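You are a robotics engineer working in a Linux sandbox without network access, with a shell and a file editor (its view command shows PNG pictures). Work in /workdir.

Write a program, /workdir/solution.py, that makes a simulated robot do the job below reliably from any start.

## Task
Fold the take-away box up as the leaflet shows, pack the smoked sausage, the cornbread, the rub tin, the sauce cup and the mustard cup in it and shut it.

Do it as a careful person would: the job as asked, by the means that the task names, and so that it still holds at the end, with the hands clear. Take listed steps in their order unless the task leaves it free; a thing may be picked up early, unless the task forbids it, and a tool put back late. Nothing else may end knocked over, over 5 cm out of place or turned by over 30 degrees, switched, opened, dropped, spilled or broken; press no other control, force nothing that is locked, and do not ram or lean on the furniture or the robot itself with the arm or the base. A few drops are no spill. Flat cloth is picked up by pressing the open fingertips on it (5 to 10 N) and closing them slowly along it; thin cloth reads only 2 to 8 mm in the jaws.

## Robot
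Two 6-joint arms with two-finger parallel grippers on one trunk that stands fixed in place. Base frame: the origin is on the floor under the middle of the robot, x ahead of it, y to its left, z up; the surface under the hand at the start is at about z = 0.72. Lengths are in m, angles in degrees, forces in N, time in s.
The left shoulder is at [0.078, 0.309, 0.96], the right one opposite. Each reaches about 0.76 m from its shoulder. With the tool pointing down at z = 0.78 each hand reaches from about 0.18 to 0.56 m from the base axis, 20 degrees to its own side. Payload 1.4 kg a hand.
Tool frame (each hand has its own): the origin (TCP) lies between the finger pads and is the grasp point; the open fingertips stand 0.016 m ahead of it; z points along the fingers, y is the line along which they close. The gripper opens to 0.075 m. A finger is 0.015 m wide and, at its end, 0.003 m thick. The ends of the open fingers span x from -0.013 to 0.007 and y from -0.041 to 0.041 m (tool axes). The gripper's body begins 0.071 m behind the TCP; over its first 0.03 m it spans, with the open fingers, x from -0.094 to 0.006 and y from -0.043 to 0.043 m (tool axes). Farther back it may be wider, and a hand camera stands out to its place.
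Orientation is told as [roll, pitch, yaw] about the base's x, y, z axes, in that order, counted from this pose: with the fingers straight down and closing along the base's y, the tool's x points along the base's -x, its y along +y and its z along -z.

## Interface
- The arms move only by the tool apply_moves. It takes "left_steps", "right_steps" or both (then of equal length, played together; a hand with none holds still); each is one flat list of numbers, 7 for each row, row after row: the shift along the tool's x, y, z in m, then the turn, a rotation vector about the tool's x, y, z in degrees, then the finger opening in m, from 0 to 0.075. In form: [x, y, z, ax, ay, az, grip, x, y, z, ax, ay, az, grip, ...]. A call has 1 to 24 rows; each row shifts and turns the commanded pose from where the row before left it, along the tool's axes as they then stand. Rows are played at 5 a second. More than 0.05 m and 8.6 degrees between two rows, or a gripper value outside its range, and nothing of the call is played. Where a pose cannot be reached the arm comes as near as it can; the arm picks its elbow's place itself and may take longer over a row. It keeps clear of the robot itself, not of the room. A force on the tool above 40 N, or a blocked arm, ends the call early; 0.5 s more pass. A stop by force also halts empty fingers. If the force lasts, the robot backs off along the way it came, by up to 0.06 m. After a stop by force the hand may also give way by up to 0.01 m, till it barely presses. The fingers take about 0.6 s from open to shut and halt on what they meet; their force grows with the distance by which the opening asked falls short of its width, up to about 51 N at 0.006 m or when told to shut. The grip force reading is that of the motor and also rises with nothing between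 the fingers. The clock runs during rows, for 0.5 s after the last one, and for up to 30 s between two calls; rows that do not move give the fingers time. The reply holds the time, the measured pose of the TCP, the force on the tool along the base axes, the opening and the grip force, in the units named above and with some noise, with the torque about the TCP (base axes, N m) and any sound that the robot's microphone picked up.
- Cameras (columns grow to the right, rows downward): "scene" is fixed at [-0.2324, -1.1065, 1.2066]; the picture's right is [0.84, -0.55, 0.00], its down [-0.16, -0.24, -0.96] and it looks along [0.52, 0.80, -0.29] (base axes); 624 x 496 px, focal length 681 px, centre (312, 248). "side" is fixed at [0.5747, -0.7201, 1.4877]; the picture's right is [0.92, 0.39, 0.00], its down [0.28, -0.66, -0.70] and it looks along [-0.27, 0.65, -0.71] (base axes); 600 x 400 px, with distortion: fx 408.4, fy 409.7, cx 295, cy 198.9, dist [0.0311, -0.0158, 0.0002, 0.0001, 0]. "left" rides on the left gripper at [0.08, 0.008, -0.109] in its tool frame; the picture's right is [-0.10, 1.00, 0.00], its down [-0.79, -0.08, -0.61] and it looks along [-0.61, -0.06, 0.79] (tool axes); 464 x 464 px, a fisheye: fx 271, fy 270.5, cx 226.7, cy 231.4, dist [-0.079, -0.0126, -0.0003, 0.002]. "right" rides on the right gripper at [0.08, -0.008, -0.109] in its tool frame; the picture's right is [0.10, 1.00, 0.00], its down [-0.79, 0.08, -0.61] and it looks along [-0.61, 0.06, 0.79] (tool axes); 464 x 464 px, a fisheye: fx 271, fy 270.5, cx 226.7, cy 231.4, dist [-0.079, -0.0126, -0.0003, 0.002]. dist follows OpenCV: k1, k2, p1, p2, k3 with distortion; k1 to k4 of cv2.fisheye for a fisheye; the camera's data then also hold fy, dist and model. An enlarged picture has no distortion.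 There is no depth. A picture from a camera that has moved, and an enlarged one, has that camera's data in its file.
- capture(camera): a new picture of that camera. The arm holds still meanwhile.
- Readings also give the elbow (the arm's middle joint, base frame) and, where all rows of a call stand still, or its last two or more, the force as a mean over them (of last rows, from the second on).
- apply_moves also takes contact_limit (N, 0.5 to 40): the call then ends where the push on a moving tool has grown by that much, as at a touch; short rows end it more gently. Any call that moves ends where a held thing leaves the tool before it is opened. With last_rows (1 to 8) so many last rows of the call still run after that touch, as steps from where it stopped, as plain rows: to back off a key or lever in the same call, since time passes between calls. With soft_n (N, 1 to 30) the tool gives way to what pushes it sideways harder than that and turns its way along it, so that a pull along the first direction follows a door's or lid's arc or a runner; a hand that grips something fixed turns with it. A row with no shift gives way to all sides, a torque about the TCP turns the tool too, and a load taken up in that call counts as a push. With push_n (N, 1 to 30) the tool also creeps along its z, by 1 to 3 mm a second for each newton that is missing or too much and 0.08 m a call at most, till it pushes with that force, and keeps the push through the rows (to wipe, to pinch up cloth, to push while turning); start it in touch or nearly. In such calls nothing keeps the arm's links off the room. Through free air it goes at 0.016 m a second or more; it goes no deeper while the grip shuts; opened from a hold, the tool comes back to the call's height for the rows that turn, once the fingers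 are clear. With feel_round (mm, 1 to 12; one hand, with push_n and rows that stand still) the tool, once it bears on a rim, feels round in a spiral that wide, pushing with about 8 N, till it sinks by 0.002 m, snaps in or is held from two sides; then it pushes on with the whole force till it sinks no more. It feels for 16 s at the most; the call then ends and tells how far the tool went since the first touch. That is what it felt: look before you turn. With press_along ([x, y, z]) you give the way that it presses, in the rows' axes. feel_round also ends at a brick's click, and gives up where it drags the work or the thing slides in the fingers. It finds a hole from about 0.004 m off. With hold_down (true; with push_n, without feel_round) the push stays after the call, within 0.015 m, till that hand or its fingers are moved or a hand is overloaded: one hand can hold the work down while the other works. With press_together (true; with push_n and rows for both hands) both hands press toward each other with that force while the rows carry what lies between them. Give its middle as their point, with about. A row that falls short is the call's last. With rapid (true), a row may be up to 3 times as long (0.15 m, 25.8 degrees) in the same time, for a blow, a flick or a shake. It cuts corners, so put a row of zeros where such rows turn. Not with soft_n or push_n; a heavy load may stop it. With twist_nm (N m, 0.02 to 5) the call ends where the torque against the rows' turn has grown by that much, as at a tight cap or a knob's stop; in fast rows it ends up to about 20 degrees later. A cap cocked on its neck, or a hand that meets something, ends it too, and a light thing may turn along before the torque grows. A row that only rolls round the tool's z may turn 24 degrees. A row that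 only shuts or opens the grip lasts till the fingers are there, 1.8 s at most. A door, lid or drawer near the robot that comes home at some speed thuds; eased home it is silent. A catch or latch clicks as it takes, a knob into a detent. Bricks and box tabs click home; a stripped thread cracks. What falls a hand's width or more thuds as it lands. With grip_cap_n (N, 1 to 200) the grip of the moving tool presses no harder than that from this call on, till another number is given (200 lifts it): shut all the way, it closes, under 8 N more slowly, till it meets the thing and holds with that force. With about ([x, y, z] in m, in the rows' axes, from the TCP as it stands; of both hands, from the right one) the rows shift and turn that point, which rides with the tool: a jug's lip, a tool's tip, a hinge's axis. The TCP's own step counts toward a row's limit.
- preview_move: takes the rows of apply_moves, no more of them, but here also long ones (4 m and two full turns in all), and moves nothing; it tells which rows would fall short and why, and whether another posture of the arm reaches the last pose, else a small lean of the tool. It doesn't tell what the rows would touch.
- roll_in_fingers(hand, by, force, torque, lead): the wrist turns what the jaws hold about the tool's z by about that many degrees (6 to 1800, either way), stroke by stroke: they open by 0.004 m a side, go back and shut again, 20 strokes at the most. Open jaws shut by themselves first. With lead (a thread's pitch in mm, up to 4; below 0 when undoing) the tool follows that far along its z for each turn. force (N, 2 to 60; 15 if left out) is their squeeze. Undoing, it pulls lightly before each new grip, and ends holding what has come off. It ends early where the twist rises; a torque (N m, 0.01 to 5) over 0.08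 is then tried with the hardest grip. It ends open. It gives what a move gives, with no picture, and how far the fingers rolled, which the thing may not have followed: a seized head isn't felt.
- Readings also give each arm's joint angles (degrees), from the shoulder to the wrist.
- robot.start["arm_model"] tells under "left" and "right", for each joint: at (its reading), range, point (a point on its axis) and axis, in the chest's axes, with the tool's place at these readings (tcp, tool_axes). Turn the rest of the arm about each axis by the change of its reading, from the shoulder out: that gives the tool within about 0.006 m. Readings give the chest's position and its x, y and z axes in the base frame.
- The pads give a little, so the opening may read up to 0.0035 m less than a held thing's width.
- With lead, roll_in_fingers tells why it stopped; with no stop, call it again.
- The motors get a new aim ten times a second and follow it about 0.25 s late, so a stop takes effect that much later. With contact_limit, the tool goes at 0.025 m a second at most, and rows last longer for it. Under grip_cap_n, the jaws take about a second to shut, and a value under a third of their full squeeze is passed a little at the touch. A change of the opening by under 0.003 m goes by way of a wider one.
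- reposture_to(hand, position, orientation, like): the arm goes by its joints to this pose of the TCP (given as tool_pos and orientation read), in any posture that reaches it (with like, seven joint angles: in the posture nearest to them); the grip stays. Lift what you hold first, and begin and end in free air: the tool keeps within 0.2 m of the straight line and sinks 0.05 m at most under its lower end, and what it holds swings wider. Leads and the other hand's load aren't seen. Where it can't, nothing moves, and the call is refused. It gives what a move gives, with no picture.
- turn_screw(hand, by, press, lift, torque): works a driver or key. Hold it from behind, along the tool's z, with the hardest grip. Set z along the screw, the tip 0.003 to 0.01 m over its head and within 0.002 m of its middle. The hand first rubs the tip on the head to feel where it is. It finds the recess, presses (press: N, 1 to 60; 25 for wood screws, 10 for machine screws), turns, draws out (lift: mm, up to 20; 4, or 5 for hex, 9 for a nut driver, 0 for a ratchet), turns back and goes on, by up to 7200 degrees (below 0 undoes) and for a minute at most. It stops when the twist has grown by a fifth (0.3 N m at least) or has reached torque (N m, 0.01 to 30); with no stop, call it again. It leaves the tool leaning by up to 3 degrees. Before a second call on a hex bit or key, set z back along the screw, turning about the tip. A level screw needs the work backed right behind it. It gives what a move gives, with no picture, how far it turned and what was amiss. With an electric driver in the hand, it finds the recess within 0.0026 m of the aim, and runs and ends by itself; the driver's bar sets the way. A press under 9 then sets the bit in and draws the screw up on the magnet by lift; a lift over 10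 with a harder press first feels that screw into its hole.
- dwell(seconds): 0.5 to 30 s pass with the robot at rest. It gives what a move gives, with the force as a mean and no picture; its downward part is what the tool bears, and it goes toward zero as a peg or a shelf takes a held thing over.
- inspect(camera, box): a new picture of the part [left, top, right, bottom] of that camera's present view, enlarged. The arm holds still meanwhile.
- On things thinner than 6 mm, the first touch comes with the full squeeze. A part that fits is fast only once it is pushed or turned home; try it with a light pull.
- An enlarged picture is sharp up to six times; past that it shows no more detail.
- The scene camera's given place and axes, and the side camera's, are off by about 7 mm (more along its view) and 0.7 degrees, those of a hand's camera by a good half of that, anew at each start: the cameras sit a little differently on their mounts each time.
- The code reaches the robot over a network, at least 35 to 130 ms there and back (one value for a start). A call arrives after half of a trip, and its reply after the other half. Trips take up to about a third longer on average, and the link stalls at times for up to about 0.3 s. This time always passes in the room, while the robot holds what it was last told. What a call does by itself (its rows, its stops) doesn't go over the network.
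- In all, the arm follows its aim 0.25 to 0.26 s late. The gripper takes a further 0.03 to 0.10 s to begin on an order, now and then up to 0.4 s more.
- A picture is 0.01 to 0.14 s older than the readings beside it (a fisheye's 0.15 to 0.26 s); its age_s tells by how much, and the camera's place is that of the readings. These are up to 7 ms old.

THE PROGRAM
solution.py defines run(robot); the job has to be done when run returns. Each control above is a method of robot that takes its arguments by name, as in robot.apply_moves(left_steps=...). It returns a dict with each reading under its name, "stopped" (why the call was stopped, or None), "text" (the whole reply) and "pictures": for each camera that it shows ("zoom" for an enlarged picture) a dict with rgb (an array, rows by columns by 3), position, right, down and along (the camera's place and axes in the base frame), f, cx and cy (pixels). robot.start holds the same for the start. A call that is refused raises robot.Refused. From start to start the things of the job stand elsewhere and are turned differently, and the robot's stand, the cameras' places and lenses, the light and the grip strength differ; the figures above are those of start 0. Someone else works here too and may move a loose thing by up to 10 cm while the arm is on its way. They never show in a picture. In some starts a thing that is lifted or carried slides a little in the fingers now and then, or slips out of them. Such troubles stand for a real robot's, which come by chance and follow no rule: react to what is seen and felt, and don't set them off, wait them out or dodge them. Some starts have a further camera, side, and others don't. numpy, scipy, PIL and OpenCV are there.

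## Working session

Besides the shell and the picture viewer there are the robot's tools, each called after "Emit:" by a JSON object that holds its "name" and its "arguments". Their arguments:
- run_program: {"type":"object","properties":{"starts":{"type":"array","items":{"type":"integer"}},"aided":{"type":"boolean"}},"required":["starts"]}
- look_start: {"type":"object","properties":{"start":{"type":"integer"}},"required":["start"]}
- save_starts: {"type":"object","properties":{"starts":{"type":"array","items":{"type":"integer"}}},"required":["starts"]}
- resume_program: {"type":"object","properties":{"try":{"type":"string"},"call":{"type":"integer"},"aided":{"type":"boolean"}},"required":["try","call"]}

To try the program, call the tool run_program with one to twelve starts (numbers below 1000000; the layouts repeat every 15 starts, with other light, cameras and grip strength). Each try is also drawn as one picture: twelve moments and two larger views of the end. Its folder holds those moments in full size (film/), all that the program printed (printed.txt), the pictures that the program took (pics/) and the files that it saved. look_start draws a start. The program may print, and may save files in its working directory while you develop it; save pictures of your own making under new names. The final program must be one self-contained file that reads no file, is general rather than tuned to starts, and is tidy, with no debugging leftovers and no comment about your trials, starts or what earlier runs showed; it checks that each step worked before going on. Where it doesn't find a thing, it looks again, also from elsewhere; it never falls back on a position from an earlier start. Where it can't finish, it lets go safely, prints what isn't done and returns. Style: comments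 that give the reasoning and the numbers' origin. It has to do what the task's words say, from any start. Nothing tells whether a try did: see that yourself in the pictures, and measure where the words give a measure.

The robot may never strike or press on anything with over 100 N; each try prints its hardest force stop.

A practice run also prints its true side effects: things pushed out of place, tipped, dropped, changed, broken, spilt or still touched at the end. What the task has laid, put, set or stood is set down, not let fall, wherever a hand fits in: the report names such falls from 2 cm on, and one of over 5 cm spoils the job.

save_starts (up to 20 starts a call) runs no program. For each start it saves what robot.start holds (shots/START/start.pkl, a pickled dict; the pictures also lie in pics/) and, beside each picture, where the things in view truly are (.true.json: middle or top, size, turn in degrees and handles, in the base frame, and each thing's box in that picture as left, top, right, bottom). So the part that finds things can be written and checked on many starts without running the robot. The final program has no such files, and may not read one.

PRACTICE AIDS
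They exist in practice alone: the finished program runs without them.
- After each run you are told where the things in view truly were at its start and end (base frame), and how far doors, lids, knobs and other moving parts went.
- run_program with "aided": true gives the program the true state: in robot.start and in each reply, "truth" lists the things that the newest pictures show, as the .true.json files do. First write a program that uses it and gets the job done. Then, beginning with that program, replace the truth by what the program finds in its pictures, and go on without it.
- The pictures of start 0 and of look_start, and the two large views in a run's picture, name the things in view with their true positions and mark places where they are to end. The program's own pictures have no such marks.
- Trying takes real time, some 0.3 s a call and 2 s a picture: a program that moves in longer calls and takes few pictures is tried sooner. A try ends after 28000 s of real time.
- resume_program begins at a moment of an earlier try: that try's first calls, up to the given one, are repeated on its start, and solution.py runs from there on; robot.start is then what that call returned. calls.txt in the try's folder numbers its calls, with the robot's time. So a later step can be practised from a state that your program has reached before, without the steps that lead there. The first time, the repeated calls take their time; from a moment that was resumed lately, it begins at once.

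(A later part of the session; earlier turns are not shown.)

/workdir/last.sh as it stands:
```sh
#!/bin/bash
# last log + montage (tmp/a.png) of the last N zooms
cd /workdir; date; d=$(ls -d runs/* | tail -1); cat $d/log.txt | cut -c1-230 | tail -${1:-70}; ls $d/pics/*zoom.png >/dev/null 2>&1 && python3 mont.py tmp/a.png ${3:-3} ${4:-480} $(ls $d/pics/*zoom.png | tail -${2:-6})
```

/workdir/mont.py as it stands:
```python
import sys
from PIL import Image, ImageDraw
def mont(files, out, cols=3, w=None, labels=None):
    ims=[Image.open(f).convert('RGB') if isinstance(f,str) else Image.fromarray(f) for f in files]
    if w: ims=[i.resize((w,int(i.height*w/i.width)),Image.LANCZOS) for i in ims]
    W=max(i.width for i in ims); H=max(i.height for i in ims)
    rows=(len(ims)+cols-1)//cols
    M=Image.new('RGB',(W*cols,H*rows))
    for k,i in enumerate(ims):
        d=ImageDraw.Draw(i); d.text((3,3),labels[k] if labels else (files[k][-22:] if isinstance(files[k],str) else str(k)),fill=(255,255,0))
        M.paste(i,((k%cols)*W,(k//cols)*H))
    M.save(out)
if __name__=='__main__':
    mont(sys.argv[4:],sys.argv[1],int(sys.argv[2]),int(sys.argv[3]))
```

```bash
cd /workdir && ./last.sh 22 8 4 360 | cut -c1-200
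```

```text
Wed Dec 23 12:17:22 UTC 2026
PLAN shut 2.3 ['r', 'l']
763 t1410 pinned l 2,-85,58 e 2,-1,0 F -2,-0,15 w0 g39 |  
768 t1418 115 r 1,46,173 e 1,6,1 F -0,1,1 w0 g40 l 1,-86,58 e 2,-1,0 F -1,-0,16 w0 g40 | front=90 lid=22 
770 t1422 153 r 2,-14,117 e 2,0,5 F 0,2,2 w0 g39 l 0,-86,58 e 1,-1,1 F -1,-1,15 w0 g39 | lid=62 back=90 
772 t1424 153 r 1,-4,119 e 1,11,7 F 1,5,6 w0 g39 l -1,-82,57/1,-94,53 e 2,-10,-4 F -1,-6,16 w13 g0 | top=83 lid=66 inner=96 flap=74 back=84 | dB 1,3 0
774 t1427 164 r 1,-12,108 e 1,11,16 F 5,9,18 w0 g40 l -2,-83,57/1,-95,53 e 1,-11,-5 F -3,-7,15 w13 g0 | top=88 lid=68 flap=85 front=90 inner=91 back=88 
776 t1430 172 r 8,-24,70 e 8,3,-6 F -0,2,7 w0 g40 l 8,-120,30 e 9,-37,-28 F -0,-1,1 w4 g0 | flap=41 lid=86 front=90 top=91 inner=88 wing-=99 back=90 | dB 3,-1 1
779 t1436 181 r 9,-24,62 e 9,5,5 F 3,4,20 w0 g40 l -4,-122,142 e -4,0,4 F 1,0,-0 w4 g0 | lid=88 front=90 flap=0 | dB -2,0 0
782 t1444 eased r -2,-25,159 e -2,4,1 F 0,-0,-2 w0 g39 | flap=19 lid=60 | dB -1,-2 -1
784 t1470 later |  
  look 787 r s-17 n19 0.30 [1. 3. 0.] [ 0.1 -0.1 -0.4]
  look 791 l s26 n45 0.80 [-5. -7.  0.] [ 0.   0.  -3.1]
791 t1484 measure lid -0 (2 views) !top 82/91 !inner 98/88 !flap 90/24 !lid -0/54 | flap=24 lid=54 | dB 1,9 2
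792 t1484 shut |  
MARK s14 792
```

View /workdir/tmp/a.png

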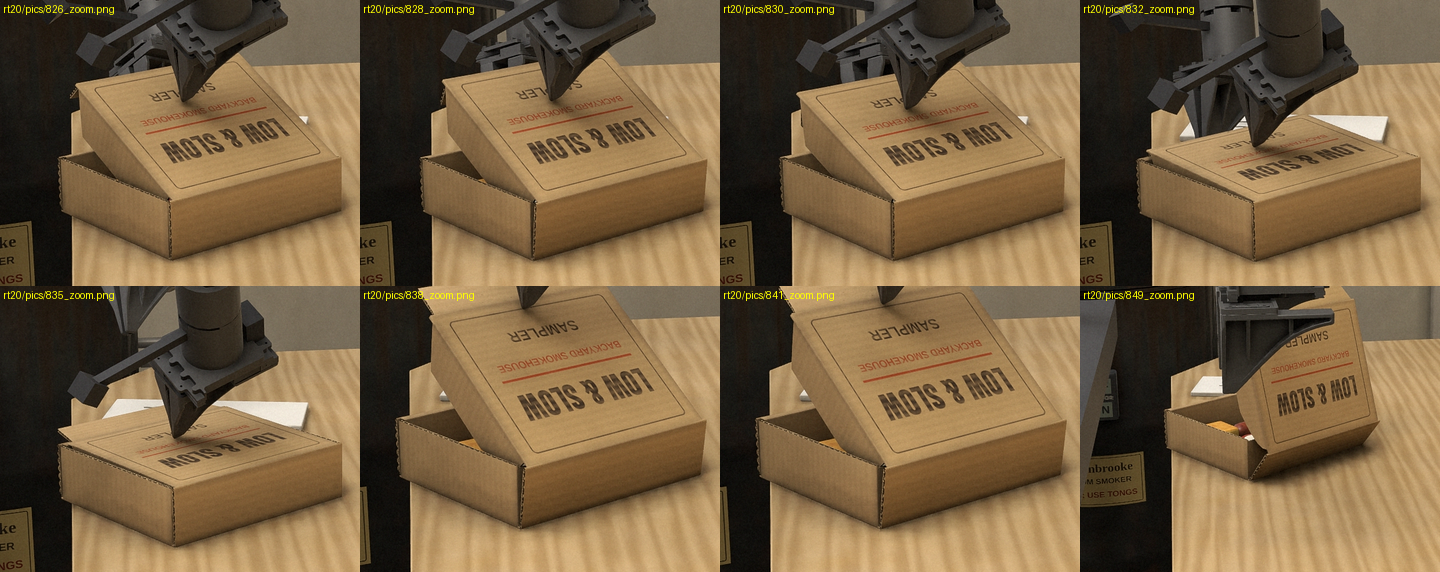

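```bash
cd /workdir; wc -l src/*.py; cat src/late.py
```

```text
   187 src/arm.py
    40 src/box.py
   110 src/cam.py
    89 src/dev.py
   701 src/job.py
    97 src/kin.py
   210 src/late.py
   191 src/main.py
   148 src/plan.py
   279 src/see.py
  2052 total


# ---------------------------------------------------------------- the lid, and packing

LID = 0.168
# Width between the jaws, height, length, and place in the box: two rows with room for the fingers between them.
GOODS = {'smoked sausage': (0.022, 0.022, 0.1, (-0.028, -0.035)), 'cornbread': (0.046, 0.027, 0.046, (0.055, -0.03)),
         'rub tin': (0.049, 0.022, 0.049, (0, 0.033)), 'sauce cup': (0.044, 0.028, 0.044, (0.056, 0.033)),
         'mustard cup': (0.044, 0.028, 0.044, (-0.056, 0.033))}
BOARD = 0.728
MEET = 153
HORN = (38, 0.0), (24, 0.013)


class Packer(Folder):
    def with_grip(self, plans, card):
        """The best of these plans together with a way for the other hand to hold the box by a side wall."""
        if not plans:
            return NOTHING
        other, grips = self.rig.other(plans[0].arm), []
        for name in ('side+', 'side-'):
            for y in (0.01, -0.02, -0.045, -0.06):
                T = self.wall_grips(name, y)
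                T = np.stack([T @ pose([0, 0, -0.06]), T], 1)
                grips += options(other, T, 0.03, 0.5 * (1 - T[:, 0, 2, 2] ** 2) + 5 * (0.01 - y), [card(name)] * 2, self.fixed, 14, self.B)
        return pair(plans, grips)

    def take_hold(self, hold):
        self.look(hold.arm)
        hold.arm.line(self.B @ hold.T[1], v=0.1)
        self.rig.settle(hold.arm)
        hold.arm.stay(1, grip=0.0).stay(2, push=-7 * UP, at=TIP)
        self.rig.run()
        self.note('hold', hold.arm)
        if not 0.001 < hold.arm.width < 0.006:
            raise Trouble('the %s hand has missed the side wall' % hold.arm.side)

    def let_go(self, hold):
        hold.arm.stay(2, push=0 * UP).stay(1, grip=0.02).line(self.B @ hold.T[0])
        self.rig.run()

    def flap_poses(self, R, backs):
        """Tool poses that hold the flap while back wall and lid turn up together by these angles."""
        flap = np.array([self.B @ unfold({**self.angles, 'back': back})['flap'] for back in backs])
        return flap @ tip_at(np.array([0, 0.33, CARD / 2]), R)[..., None, :, :]

    def plan_raise(self):
        R = (RZ([0, 15, -15, 30, -30, 45, -45])[:, None] @ RX(90) @ RZ([0, 180])).reshape(-1, 3, 3)
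        best = NOTHING
        for end, toll in ((88, 0), (76, 1.2)):
            backs = np.linspace(self.angles['back'], end, 5)
            T = self.flap_poses(R, backs)
            T = np.concatenate([T[:, :1] @ pose([0, 0, -0.06]), T], 1)
            card = [self.card(['flap'], back=a) for a in backs[[0, *range(5)]]]
            for arm in self.rig.arms:
                lifts = options(arm, T, np.r_[0.04, 0.04, [0.003] * 4], toll + 1 - R[:, 1, 2] ** 2, card, self.fixed, frame=self.B)
                for lift in lifts:
                    lift.choice = R[lift.index], end
                best = min(best, self.with_grip(lifts, lambda name: self.card([name], back=end)), key=lambda b: b[0])
        return best

    def raise_lid(self, lift, hold):
        """Lifts the lid by its flap till the back wall stands, and holds it there while the crease sets."""
        arm, (R, end) = lift.arm, lift.choice
        self.bring(hold, lift)
        self.take_hold(hold)
        self.look(arm)
        backs = np.linspace(self.angles['back'], end, 22)
        T = self.flap_poses(R, backs)
        arm.line(T[0], v=0.1)
        self.rig.settle(arm)
        arm.stay(1, grip=0.0)
        self.rig.run()
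        if not 0.001 < arm.width < 0.007:
            raise Trouble('the %s hand has missed the flap' % arm.side)
        for U in T[1:]:
            arm.line(U, n=1)
        self.rig.run()
        snap(self, (0, .1, .1), .2); self.note('raised', arm, hold.arm)
        self.rig.call('dwell', seconds=6)
        kept = 0.55 * (end - 8)
        for U in T[backs > kept][-2::-1]:
            arm.line(U, n=1)
        arm.stay(1, grip=0.04).shift(-0.05 * arm.aim[:3, 2])
        self.rig.run()
        self.let_go(hold)
        self.angles.update(back=kept)
        snap(self, (0, .1, .1), .2)
        self.measure(arm, 'back')

    def lid_states(self, totals):
        """The two creases on their way to making these angles together: the back wall goes first, till it meets the sides."""
        back, lid = self.angles['back'], self.angles['lid']
        backs = np.minimum(back + 0.9 * (totals - back - lid), 90)
        return [dict(back=back, lid=total - back) for total, back in zip(totals, backs)]

    def lid_stroke(self, R, totals):
        """The shut fingers push back wall and lid up and over, leaning back from the other hand toward the end. For the
        angles that the two creases make together: the tool's poses for each orientation R (box frame)."""
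        T = []
        for total, state in zip(totals, self.lid_states(totals)):
            tilted = self.B[:3, :3] @ RX(-np.interp(total, [115, 150], [18, 28]))
            overlap = np.interp(total, [45, 90, 150], [0.04, 0.034, 0.05])
            T.append(self.sweep(self.hinge('lid', **state), tilted @ R, LID, [state['lid']], overlap=overlap, thick=0.003)[:, 0])
        return np.stack(T, 1)

    def horn_pose(self, R, lean, width):
        """The tool's pose, and the point of it, where the outer fingertip stands on the front wall's top, the hand leaning away."""
        at = TIP - np.multiply.outer(np.sign(R[..., 1, 1]) * (width / 2 + 0.002), [0, 1, 0])
        return self.B @ tip_at(np.array([0, -0.0855, 0.0565]), RX(lean) @ R, at), at

    def plan_shut(self):
        leans, spins = np.array([(lean, spin) for lean in (0, 12, -12, 24, -24, 36, -36) for spin in (0, 180, 12, 192, -12, 168)]).T
        R, first = RY(leans) @ RZ(spins) @ DOWN, self.angles['back'] + self.angles['lid']
        totals = np.r_[first, 80, 115, MEET, 168, 180]
        T = self.lid_stroke(R, totals)
        ready = pose(0.014 * self.B[:3, 1]) @ T[:, :1]
        T = np.concatenate([pose(0.09 * UP) @ ready, ready, T], 1)
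        card = [self.card(['lid', 'flap', 'back'], **state) for state in self.lid_states(totals[[0, 0, *range(6)]])]
        low, high = (self.horn_pose(R, *stance)[0] for stance in HORN)
        horns, cost, best = np.stack([pose(0.06 * UP) @ low, low, high], 1), (leans / 40) ** 2 + 0.7 * (spins % 180 > 0), NOTHING
        shutting = [self.card(['flap', 'top', 'front', 'inner'], back=90, lid=MEET - 90)] * 3
        for arm in self.rig.arms:
            strokes = options(arm, T, 0.0, cost, card, self.fixed, 12, self.B)
            guides = options(self.rig.other(arm), horns, 0.0, cost + (leans / 30) ** 2, shutting, self.fixed, 20, self.B, [0 * UP, -PIN * UP, -PIN * UP])
            for plan in strokes + guides:
                plan.choice = R[plan.index]
            best = min(best, pair(strokes, guides), key=lambda b: b[0])
        return best

    def shut_lid(self, stroke, guide):
        """One hand takes the lid over. The other pins the box by the front wall's top, and its inner finger pushes the flap
        back and guides it in like a shoehorn. The flap then springs against the wall, and that keeps the lid shut."""
        arm, horn, first = stroke.arm, guide.arm, self.angles['back'] + self.angles['lid'] - 2
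        self.bring(guide, stroke)
        self.look(horn)
        T, at = self.horn_pose(guide.choice, *HORN[0])
        self.approach(horn, T)
        horn.stay(2, push=-3 * UP, at=at).stay(3, push=-PIN * UP)
        self.rig.run(); self.note('pinned', horn)
        if abs(apply(horn.T, at)[2] - T[2, 3] - (T[:3, :3] @ at)[2] + 0.003) > 0.008:
            raise Trouble('the %s hand has missed the front wall' % horn.side)
        self.look(arm)

        def play(totals, pushes, stances=()):
            for U, total, push in zip(self.lid_stroke(stroke.choice[None], totals)[0], totals, np.broadcast_to(pushes, len(totals))):
                arm.line(U, n=1, push=push * self.B[:3, :3] @ RX(total) @ UP, at=TIP)
            for lean, width in stances:
                U, at = self.horn_pose(guide.choice, lean, width)
                horn.line(U, n=1, grip=width, at=at)
            self.rig.run()
            snap(self, (0, -.02, .07), .14); self.note('%.0f' % totals[-1], arm, horn)

        T, behind = self.lid_stroke(stroke.choice[None], np.array([first]))[0, 0], pose(0.014 * self.B[:3, 1])
        arm.line(pose(0.08 * UP) @ behind @ T).line(behind @ T, v=0.1).line(T, v=0.05)
        play(np.linspace(first, 115, 20)[1:], 1)
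        play(np.linspace(115, MEET, 16)[1:], 1.5)
        play(np.full(8, MEET), 1.5, np.linspace(*HORN, 8))
        play(np.linspace(MEET, 164, 10), np.linspace(2, 5, 10))
        play(np.linspace(164, 172, 10), 5, np.linspace(HORN[1], (30, 0.003), 10))
        horn.stay(3, push=0 * UP).shift(0.02 * UP - 0.04 * self.B[:3, 1]).shift(0.06 * UP)
        self.rig.run()
        play(np.r_[np.linspace(172, 181, 8), [181] * 5], np.minimum(5 + np.arange(13), 10))
        self.rig.call('dwell', seconds=5)
        arm.stay(3, push=0 * UP).shift(0.1 * UP, v=0.05)
        snap(self, (0, 0, .05), .13); self.note('eased', arm)
        self.angles.update(back=90, lid=90, flap=90)
        self.rig.call('dwell', seconds=25)
        snap(self, (0, 0, .05), .13); self.note('later')
        self.measure(None, 'lid')

    def plan_pack(self, name, where, yaw):
        width, height, length, place = GOODS[name]
        spins = np.arange(0, 360, {'smoked sausage': 180, 'cornbread': 90}.get(name, 15))
        sunk = max(0.003, height - 0.02)
        ways, costs = [], []
        for lean in (0, 12, -12, 24, -24, 36, -36):
            for flip in (0, 180):
                pick = tip_at(np.array([*where, BOARD + sunk]), RZ(yaw + spins) @ RY(lean) @ DOWN)
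                put = np.broadcast_to(self.B @ tip_at(np.array([*place, CARD + sunk]), RZ(flip) @ RY(lean) @ DOWN), pick.shape)
                ways += list(np.stack([pose(0.09 * UP) @ pick, pick, put, pose(0.1 * UP) @ put], 1))
                costs += [(lean / 30) ** 2] * len(spins)
        ways, others = np.array(ways), [c for n, c in self.goods.items() if n != name]
        plans = []
        for arm in self.rig.arms:
            picks = {p.index: p for p in options(arm, ways[:, :2], OPEN, np.array(costs), [self.card() + others] * 2, self.fixed[:1], 400)}
            for put in options(arm, ways[:, :1:-1], width + 0.01, 0.0, [self.card(['floor']) + others] * 2, self.fixed[:1], 400, self.B):
                if put.index in picks:
                    pick = picks[put.index]
                    pick.put, pick.cost = put, pick.cost + put.cost + 0.1 * np.abs(pick.q[0] - put.q[0]).max()
                    plans.append(pick)
        return alone(plans)

    def pack(self, name, pick):
        arm, put, (width, height, length, place) = pick.arm, pick.put, GOODS[name]
        self.bring(pick)
        self.approach(arm, pick.T[1])
        self.rig.run(grip_cap_n=15)
        arm.stay(1, grip=0.0).line(pick.T[0], v=0.12)
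        self.rig.run(); self.note('picked ' + name, arm)
        other = self.rig.other(arm)
        if arm_gap(put.C, balls(other.qd, other.s, other.grip)).min() < 0.05:
            self.travel(other, self.home(other))
        self.travel(arm, put.q[0], margin=0.05)
        self.look(arm)
        self.approach(arm, self.B @ put.T[1])
        self.rig.run(); self.note('down', arm)
        arm.stay(1, grip=width + 0.01).line(self.B @ put.T[0], v=0.12)
        self.rig.run(grip_cap_n=200)
        self.goods[name] = (self.B @ pose([*place, CARD + height / 2]), np.array([length, width, height]) / 2)
```

```bash
cd /workdir; cat src/box.py; cat t21.py; cat src/dev.py
```

```text
# ---------------------------------------------------------------- the box

# Box frame: origin on the table under the floor's middle, y toward the lid, x across. Panels are given as they
# lie in the flat blank: parent, a point on the crease, the way the panel extends from it, and its outline.
CARD = 0.003
PANELS = {'floor': (None, None, None, [(-.1015, -.089), (.1015, -.089), (.1015, .089), (-.1015, .089)])}
for name, parent, y0, y1, w0, w1 in (('front', 'floor', -.089, -.142, .102, .102), ('top', 'front', -.142, -.149, .0985, .0985),
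                                     ('inner', 'top', -.149, -.1997, .0985, .096), ('back', 'floor', .089, .142, .102, .102),
                                     ('lid', 'back', .142, .310, .097, .097), ('flap', 'lid', .310, .356, .095, .082)):
    PANELS[name] = (parent, (0, y0), (0, np.sign(y0)), [(-w0, y0), (w0, y0), (w1, y1), (-w1, y1)])
for x, tag in ((1, '+'), (-1, '-')):
    PANELS['side' + tag] = ('floor', (.1015 * x, 0), (x, 0), np.multiply([(.1015, -.0857), (.1545, -.0857), (.1545, .0857), (.1015, .0857)], (x, 1)))
    for y, end in ((-1, 'front ear'), (1, 'back ear')):
        PANELS[end + tag] = ('side' + tag, (.129 * x, .0857 * y), (0, y),
                             np.multiply([(.105, .0857), (.153, .0857), (.153, .126), (.141, .1455), (.105, .1455)], (x, y)))
    PANELS['wing' + tag] = ('lid', (.097 * x, .242), (x, 0), np.multiply(
        [(.097, .149), (.108, .152), (.122, .164), (.134, .18), (.142, .198), (.142, .286), (.097, .304)], (x, 1)))


def unfold(angles):
    """For each panel, the transform from its place in the flat blank to its place at these crease angles (degrees)."""
    T = {'floor': np.eye(4)}
    for name, (parent, point, out, _) in PANELS.items():
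        if parent:
            p = np.array([*point, CARD / 2])
            R = rv(rad(angles.get(name, 0)) * np.array([out[1], -out[0], 0.0]))
            T[name] = T[parent] @ pose(p - R @ p, R)
    return T


def slabs(B, angles, without=()):
    """The panels as (pose, half size) of cuboids in the base frame."""
    out = []
    for name, T in unfold(angles).items():
        if name not in without:
            low, high = np.min(PANELS[name][3], 0), np.max(PANELS[name][3], 0)
            out.append((B @ T @ pose([*(low + high) / 2, CARD / 2]), np.array([*(high - low) / 2, CARD / 2])))
    return out
def main(robot):
    job,rig,L,R=begin(robot); st=job.__dict__.get('stage',0)
    def once(part):
        job.do(*job.choose([part],[('shut',{**job.angles,'back':42})]*(part=='raise'))); snap(job,half=.2); job.note(part)
    if st==12: job.angles.update(back=0,lid=0); job.measure(None,'floor')
    steps=[0]*12+[lambda:once('raise'),lambda:once('shut')]
    for i in range(st,len(steps)):
        steps[i]()
        job.stage=i+1; mark(job,'s%d'%(i+1))


import pickle, traceback, time
np.set_printoptions(precision=4, suppress=True, linewidth=200)
_LOG = open('log.txt', 'w')
def log(*a):
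    print(*a, file=_LOG); _LOG.flush()
TN = {'front wall':'front','wall top':'top','inner wall':'inner','back wall':'back','lid':'lid','lid flap':'flap'}
for _w,_t in (('right','+'),('left','-')):
    TN.update({_w+' side':'side'+_t,_w+' front ear':'front ear'+_t,_w+' back ear':'back ear'+_t,_w+' lid wing':'wing'+_t})
class Spy:
    def __init__(s, robot):
        s.r=robot; s.start=robot.start; s.Refused=robot.Refused; s.n=0; s.truth={}; s.fresh={}; s.heard=[]; s.take(robot.start)
    def take(s, r):
        s.last=r
        if 'truth' in r:
            s.fresh={t['name'].replace('take-away box ','').replace('take-away ',''):t for t in r['truth']}; s.truth.update(s.fresh)
        s.heard+=[l for l in r.get('text','').split('\n') if any(w in l for w in ('sound','click','heard','thud','microphone'))]
    def __getattr__(s, name):
        def f(**a):
            r=getattr(s.r,name)(**a); s.n+=1; s.take(r); return r
        return f
def true_B(job):
    b=job.rig.robot.truth['box']; return pose([*b['centre'][:2],.72],RZ(b['yaw']))
def true_angles(job):
    return {TN[n]:t['now'] for n,t in job.rig.robot.truth.items() if n in TN}

def note(job, tag='', *arms):
    sp=job.rig.robot; B=job.B; o=[]; mm=lambda v:','.join('%.0f'%(x*1e3) for x in v)
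    for a in arms:
        T=inv(B)@a.T; c=apply(T,TIP); h=T[:3,1]*a.width/2
        o.append('%s %s e %s F %s w%.0f g%.0f'%(a.side[0],mm(c) if a.width<.012 else mm(c-h)+'/'+mm(c+h),mm(c-apply(inv(B)@a.aim,TIP)),mm(B[:3,:3].T@a.force/1e3),a.width*1e3,a.squeeze))
    ang={TN[n]:t['now'] for n,t in sp.fresh.items() if n in TN}; seen=job.__dict__.setdefault('_seen',{})
    ch={n:v for n,v in ang.items() if abs(v-seen.get(n,0))>.9}; seen.update(ch); tail=''
    if 'box' in sp.fresh:
        b=sp.truth['box']; d=inv(job.__dict__.get('_B',true_B(job)))@true_B(job); y=np.degrees(logm(d[:3,:3])[2])
        if norm(d[:2,3])>.0015 or abs(y)>1.1: tail='| dB %s %.0f'%(mm(d[:2,3]),y); job._B=true_B(job)
        job.__dict__.setdefault('_B',true_B(job))
        if b['tilt']>0 or b['centre'][2]>.7225: tail+=' z%.0f t%.0f'%((b['centre'][2]-.721)*1e3,b['tilt'])
    log('%d t%.0f'%(sp.n,job.rig.t),tag,*o,'|',' '.join('%s=%.0f'%(n.replace(' ear','E'),v) for n,v in ch.items()),tail,*sp.heard); sp.heard=[]
Bench.note=note
_LOOKS=open('looks.pkl','wb')
_shot=Bench.shot
def shot(job,arm):
    r=_shot(job,arm); sp=job.rig.robot; S=job.sight; job._shots=job.__dict__.get('_shots',0)+1
    pickle.dump(dict(n=sp.n,side=arm.side,qs=r[1],pic=sp.last['pictures'][arm.side],x0=S.x,P0=S.P,mounts=S.mounts,angles=dict(job.angles),true=true_angles(job),fresh=[TN[n] for n in sp.fresh if n in TN],truth=sp.truth,width=arm.width),_LOOKS); _LOOKS.flush()
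    return r
Bench.shot=shot
_locate=Bench.locate
def locate(job,shot,*a,**k):
    m=_locate(job,shot,*a,**k); arm,qs,_=shot; S=job.sight; tip=lambda x:inv(box_pose(x[12:]))@fk(qs+x[S.joints(arm)],arm.s); d=offset(tip(S.x),tip(m.x))
    if m.score<20 or norm(d[:3])>.008: log('  look',job.rig.robot.n,arm.side[0],'s%.0f n%d %.2f'%(m.score,m.count,m.share),(d[:3]*1e3).round(),np.degrees(d[3:]).round(1))
    return m
Bench.locate=locate
_measure=Bench.measure
def measure(job,arm,name,unsure=()):
    n=job.__dict__.get('_shots',0); _measure(job,arm,name,unsure); sp=job.rig.robot; t={TN[k]:v['now'] for k,v in sp.fresh.items() if k in TN}
    job.note('measure %s %.0f (%d views)'%(name,job.angles.get(name,0),job._shots-n)+''.join(' !%s %.0f/%.0f'%(k,job.angles[k],v) for k,v in t.items() if abs(v-job.angles[k])>5 and k not in unsure))
Bench.measure=measure
def snap(job, p=(0,0,0.03), half=0.13, cam='scene'):
    job.rig.run()
    c=job.rig.robot.start['pictures'][cam]; d=apply(job.B,p)-c['position']; z=d@c['along']
    u,v=c['cx']+c['f']*(d@c['right'])/z,c['cy']+c['f']*(d@c['down'])/z; h=c['f']*half/z
    H,W=c['rgb'].shape[:2]; hw=h*W/H; u=np.clip(u,hw,W-hw); v=np.clip(v,h,H-h)
    return job.rig.call('inspect',camera=cam,box=[int(u-hw),int(v-h),int(u+hw),int(v+h)])
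def setup(robot):
    job=Job(Spy(robot)); job.survey(); job.note('survey %s %s'%(job.sight.x[12:].round(3),np.degrees(job.sight.x[:12]).round(1))); return job,job.rig,*job.rig.arms
def mark(job, name):
    job.rig.run(); sp=job.rig.robot
    d={k:v for k,v in job.__dict__.items() if k not in('rig','sight','views')}; d['S']=(job.sight.x,job.sight.P,job.sight.mounts)
    arms=[a.__dict__ for a in job.rig.arms]
    def plain(o):
        if isinstance(o,dict): return {k:plain(v) for k,v in o.items()}
        if isinstance(o,Arm): return '@'+o.side
        return o
    try: pickle.dump((sp.n,plain(d),arms,sp.start,sp.truth),open('mark_%s.pkl'%name,'wb')); log('MARK',name,sp.n)
    except Exception as e: log('mark failed',e)
def restore(robot):
    n,d,arms,start,truth=pickle.load(open(RESUME,'rb'))
    sp=Spy(robot); sp.start=start; sp.n=n; sp.truth={**truth,**sp.truth}; job=Job(sp)
    by={'@'+a.side:a for a in job.rig.arms}
    job.__dict__.update({k:by.get(v,v) if isinstance(v,str) else v for k,v in d.items()})
    job.sight.x,job.sight.P,job.sight.mounts=job.S
    for a,v in zip(job.rig.arms,arms): a.__dict__.update(v)
    return job,job.rig,*job.rig.arms
def begin(robot): return restore(robot) if robot.start['t']>1 else setup(robot)
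def run(robot):
    try: main(robot)
    except Exception: log(traceback.format_exc()[-700:])
```

```bash
cd /workdir; cat src/arm.py; cat runs/073_start20/log.txt | tail -20
```

```text
# ---------------------------------------------------------------- driving the arms

JOINTS = [0, 1, 3, 4, 5, 6]
PLAY = rad([0.42, 1.2, 0.9, 0.85, 0.9, 0.95])
SLACK = rad([0.22, 0.11, 0.0, 0.09, 0.19, 0.2])
BIAS = rad([0.0, -0.2, -0.1, 0.0, 0.0, 0.0])
STIFF = np.array([67, 67, 60, 11, 14, 8.5])
TIP = np.array([0.0, 0.0, 0.016])
OPEN = 0.075
UP = np.array([0.0, 0.0, 1.0])


class Trouble(Exception):
    """A step didn't work out."""


class Arm:
    """Plans in the joints' true angles and queues rows; Rig.run plays them."""

    def __init__(self, start, side):
        self.side, self.s = side, 1 if side == 'right' else -1
        self.off = np.zeros(6)
        self.qc = rad(start[side + '_joint angles'])[JOINTS]
        self.read(start)
        self.qd, self.dir = self.q.copy(), np.zeros(6)
        self.grip, self.push, self.at = OPEN, np.zeros(3), TIP
        self.rows = []

    def read(self, reply):
        if self.side + '_joint angles' not in reply:
            return
        self.qr = rad(reply[self.side + '_joint angles'])[JOINTS]
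        self.qs = self.qr - SLACK * np.clip((self.qc - self.qr) / rad(0.4), -1, 1)
        self.width = reply[self.side + '_gripper_width']
        self.squeeze = reply[self.side + '_gripper_force']
        self.force = np.array(reply[self.side + '_ft_force'])

    @property
    def q(self): return self.qs + self.off

    @property
    def T(self): return fk(self.q, self.s)

    @property
    def aim(self): return fk(self.qd, self.s)

    def bend(self, q, push, at):
        """How far the soft joints must be driven past q to press with that force at the tool's point `at`."""
        return jacobian(q, self.s).T @ np.r_[push, np.cross(fk(q, self.s)[:3, :3] @ at, push)] / STIFF

    def most(self, q, push, at):
        """As much of a push as the arm can give: it counts as blocked with a joint 10 degrees short of its command,
        or the tool 0.11 m."""
        bend = self.bend(q, push, at)
        return push / max(1, np.abs(bend).max() / rad(8.5), norm(fk(q + bend, self.s)[:3, 3] - fk(q, self.s)[:3, 3]) / 0.095)

    def follow(self, path, grip=None, push=None, at=None):
        """Queues joint angles row by row; opening and push glide to their new values on the way."""
        n = len(path)
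        grips = np.linspace(self.grip, self.grip if grip is None else grip, n + 1)[1:]
        pushes = np.linspace(self.push, self.push if push is None else push, n + 1)[1:]
        self.at = self.at if at is None else at
        for q, self.grip, self.push in zip(path, grips, pushes):
            self.dir = np.clip(self.dir + (q - self.qd) / rad(0.15), -1, 1)
            self.qd = q
            self.rows.append((q - self.off + BIAS + (PLAY + SLACK) * self.dir + self.bend(q, self.push, self.at), self.grip))
        return self

    def line(self, T, v=0.15, w=38, n=None, **more):
        A = self.aim
        n = n or int(5 * max(norm(T[:3, 3] - A[:3, 3]) / v, norm(logm(A[:3, :3].T @ T[:3, :3])) / rad(w))) + 1
        path, room = ik(between(A, T, np.arange(1, n + 1) / n), self.s)
        if room.min() < -0.03:
            raise Trouble('the %s arm cannot reach %s' % (self.side, T[:3, 3].round(3)))
        return self.follow(path, **more)

    def shift(self, d, **more):
        return self.line(pose(d) @ self.aim, **more)

    def stay(self, n=1, **more):
        return self.follow([self.qd] * n, **more)

    def swing(self, q, **more):
        F = fk(np.linspace(self.qd, q, 13), self.s)
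        turns = norm(logm(np.swapaxes(F[:-1, :3, :3], 1, 2) @ F[1:, :3, :3]))
        n = int(12 * max(norm(np.diff(F[:, :3, 3], axis=0)).max() / 0.044, turns.max() / rad(7.6))) + 1
        return self.follow(np.linspace(self.qd, q, n + 1)[1:], at=TIP, **more)


class Rig:
    def __init__(self, robot):
        self.robot, self.t, self.moved, self.adrift = robot, 0.0, 0.0, False
        self.arms = self.left, self.right = Arm(robot.start, 'left'), Arm(robot.start, 'right')

    def other(self, arm):
        return self.left if arm is self.right else self.right

    def call(self, name, **arguments):
        reply = getattr(self.robot, name)(**arguments)
        self.t = reply.get('t', self.t)
        if name in ('apply_moves', 'reposture_to'):
            self.moved = self.t
        for arm in self.arms:
            arm.read(reply)
        return reply

    def sync(self, arm, poses):
        """Rows are steps from the last command, so the command is first set to a known pose: the first that is granted."""
        for T in poses:
            q = ik(T, arm.s)[0]
            try:
                self.call('reposture_to', hand=arm.side, position=T[:3, 3].tolist(), like=np.insert(np.degrees(q), 2, 0).tolist(),
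                          orientation=Rot.from_matrix(T[:3, :3] @ DOWN).as_euler('xyz', degrees=True).tolist())
            except self.robot.Refused:
                log('refused', arm.side, T[:3, 3])
                continue
            arm.qc, arm.qd, arm.dir, arm.push, arm.rows = q, q + arm.off, np.zeros(6), np.zeros(3), []
            return
        raise Trouble('the %s arm finds no way to a first pose' % arm.side)

    def run(self, **options):
        """Plays the queued rows of both arms together."""
        queues = {arm: arm.rows for arm in self.arms if arm.rows}
        steps = {arm: [] for arm in queues}
        for arm in queues:
            arm.rows = []
        for i in range(max(map(len, queues.values()), default=0)):
            legs = {}
            for arm, rows in queues.items():
                q, grip = rows[min(i, len(rows) - 1)]
                last = steps[arm][-1][1] if steps[arm] else arm.qc
                q = np.clip(q, LIMITS[0] + 0.005, LIMITS[1] - 0.005)
                legs[arm] = fk(last, arm.s), fk(q, arm.s), q, grip
            # A row may go 0.05 m and 8.6 degrees (0.150 rad) at the most.
            k = 1 + int(max(max(norm(A[:3, 3] - B[:3, 3]) / 0.049, norm(logm(A[:3, :3].T @ B[:3, :3])) / 0.148)
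                            for A, B, _, _ in legs.values()))
            for arm, (A, B, q, grip) in legs.items():
                P = between(A, B, np.linspace(0, 1, k + 1))
                for j, D in enumerate(inv(P[:-1]) @ P[1:]):
                    row = np.r_[D[:3, 3], np.degrees(logm(D[:3, :3])), np.clip(grip, 0, OPEN)]
                    steps[arm].append((row, q if j == k - 1 else ik(P[j + 1], arm.s)[0]))
        done, total, missed = 0, max(map(len, steps.values()), default=0), 0.0
        while done < total:
            part = {arm: rows[done:done + 24] for arm, rows in steps.items()}
            for arm, rows in part.items():
                arm.qc = rows[-1][1]
            reply = self.call('apply_moves', **options, **{arm.side + '_steps': np.concatenate([r for r, _ in rows]).tolist()
                                                           for arm, rows in part.items()})
            if reply['stopped']:
                log('STOP', reply['stopped'][:90], [(a.side, np.degrees(a.qc - a.qr).round(1)) for a in steps])
                for arm in self.arms:
                    arm.qc, arm.qd, arm.push = arm.qr, arm.q, np.zeros(3)
                raise Trouble('a move was stopped: ' + reply['stopped'][:90])
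            lack = re.search(r'out of reach.*?row (\d+)(.*)', reply['text'])
            done += int(lack[1]) if lack else 24
            if lack:
                # The call ended with the row that fell short, so the command is that row's, or nearly; a little may be left out.
                log('SHORT', lack[0][:200])
                for arm, rows in steps.items():
                    arm.qc = rows[min(done, total) - 1][1]
                by = re.search(r'short by ([\d.]+) m and ([\d.]+) degrees', lack[2])
                missed += float(by[1]) + float(by[2]) / 500 + 0.001 if by else 1
                self.adrift = True
                if missed > 0.025:
                    raise Trouble('a move fell short' + lack[2][:90])

    def rest(self):
        """The soft joints creep on for about half a second after a call, and a fisheye picture is a quarter second old."""
        self.run()
        if self.t < self.moved + 0.75:
            self.call('dwell', seconds=0.8)

    def settle(self, *arms, tol=0.0012, tries=2):
        """Nudges each joint that friction has left short of its aim."""
        for arm in arms:
            arm.stay(2)
        self.run()
        for _ in range(tries):
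            for arm in arms:
                if norm(arm.aim[:3, 3] - arm.T[:3, 3]) > tol:
                    way = np.sign(arm.qd - arm.q) * (np.abs(arm.qd - arm.q) > rad(0.08))
                    lead = np.maximum((arm.qc + arm.off - arm.q - BIAS) * way, 0.85 * PLAY + SLACK)
                    arm.rows += [(np.where(way, arm.qd - arm.off + BIAS + way * lead, arm.qc), arm.grip)] * 2
                    arm.dir = np.where(way, way, arm.dir)
            self.run()
PLAN shut 2.3 ['r', 'l']
763 t1410 pinned l 2,-85,58 e 2,-1,0 F -2,-0,15 w0 g39 |  
768 t1418 115 r 1,46,173 e 1,6,1 F -0,1,1 w0 g40 l 1,-86,58 e 2,-1,0 F -1,-0,16 w0 g40 | front=90 lid=22 
770 t1422 153 r 2,-14,117 e 2,0,5 F 0,2,2 w0 g39 l 0,-86,58 e 1,-1,1 F -1,-1,15 w0 g39 | lid=62 back=90 
772 t1424 153 r 1,-4,119 e 1,11,7 F 1,5,6 w0 g39 l -1,-82,57/1,-94,53 e 2,-10,-4 F -1,-6,16 w13 g0 | top=83 lid=66 inner=96 flap=74 back=84 | dB 1,3 0
774 t1427 164 r 1,-12,108 e 1,11,16 F 5,9,18 w0 g40 l -2,-83,57/1,-95,53 e 1,-11,-5 F -3,-7,15 w13 g0 | top=88 lid=68 flap=85 front=90 inner=91 back=88 
776 t1430 172 r 8,-24,70 e 8,3,-6 F -0,2,7 w0 g40 l 8,-120,30 e 9,-37,-28 F -0,-1,1 w4 g0 | flap=41 lid=86 front=90 top=91 inner=88 wing-=99 back=90 | dB 3,-1 1
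779 t1436 181 r 9,-24,62 e 9,5,5 F 3,4,20 w0 g40 l -4,-122,142 e -4,0,4 F 1,0,-0 w4 g0 | lid=88 front=90 flap=0 | dB -2,0 0
782 t1444 eased r -2,-25,159 e -2,4,1 F 0,-0,-2 w0 g39 | flap=19 lid=60 | dB -1,-2 -1
784 t1470 later |  
  look 787 r s-17 n19 0.30 [1. 3. 0.] [ 0.1 -0.1 -0.4]
  look 791 l s26 n45 0.80 [-5. -7.  0.] [ 0.   0.  -3.1]
791 t1484 measure lid -0 (2 views) !top 82/91 !inner 98/88 !flap 90/24 !lid -0/54 | flap=24 lid=54 | dB 1,9 2
792 t1484 shut |  
MARK s14 792
```

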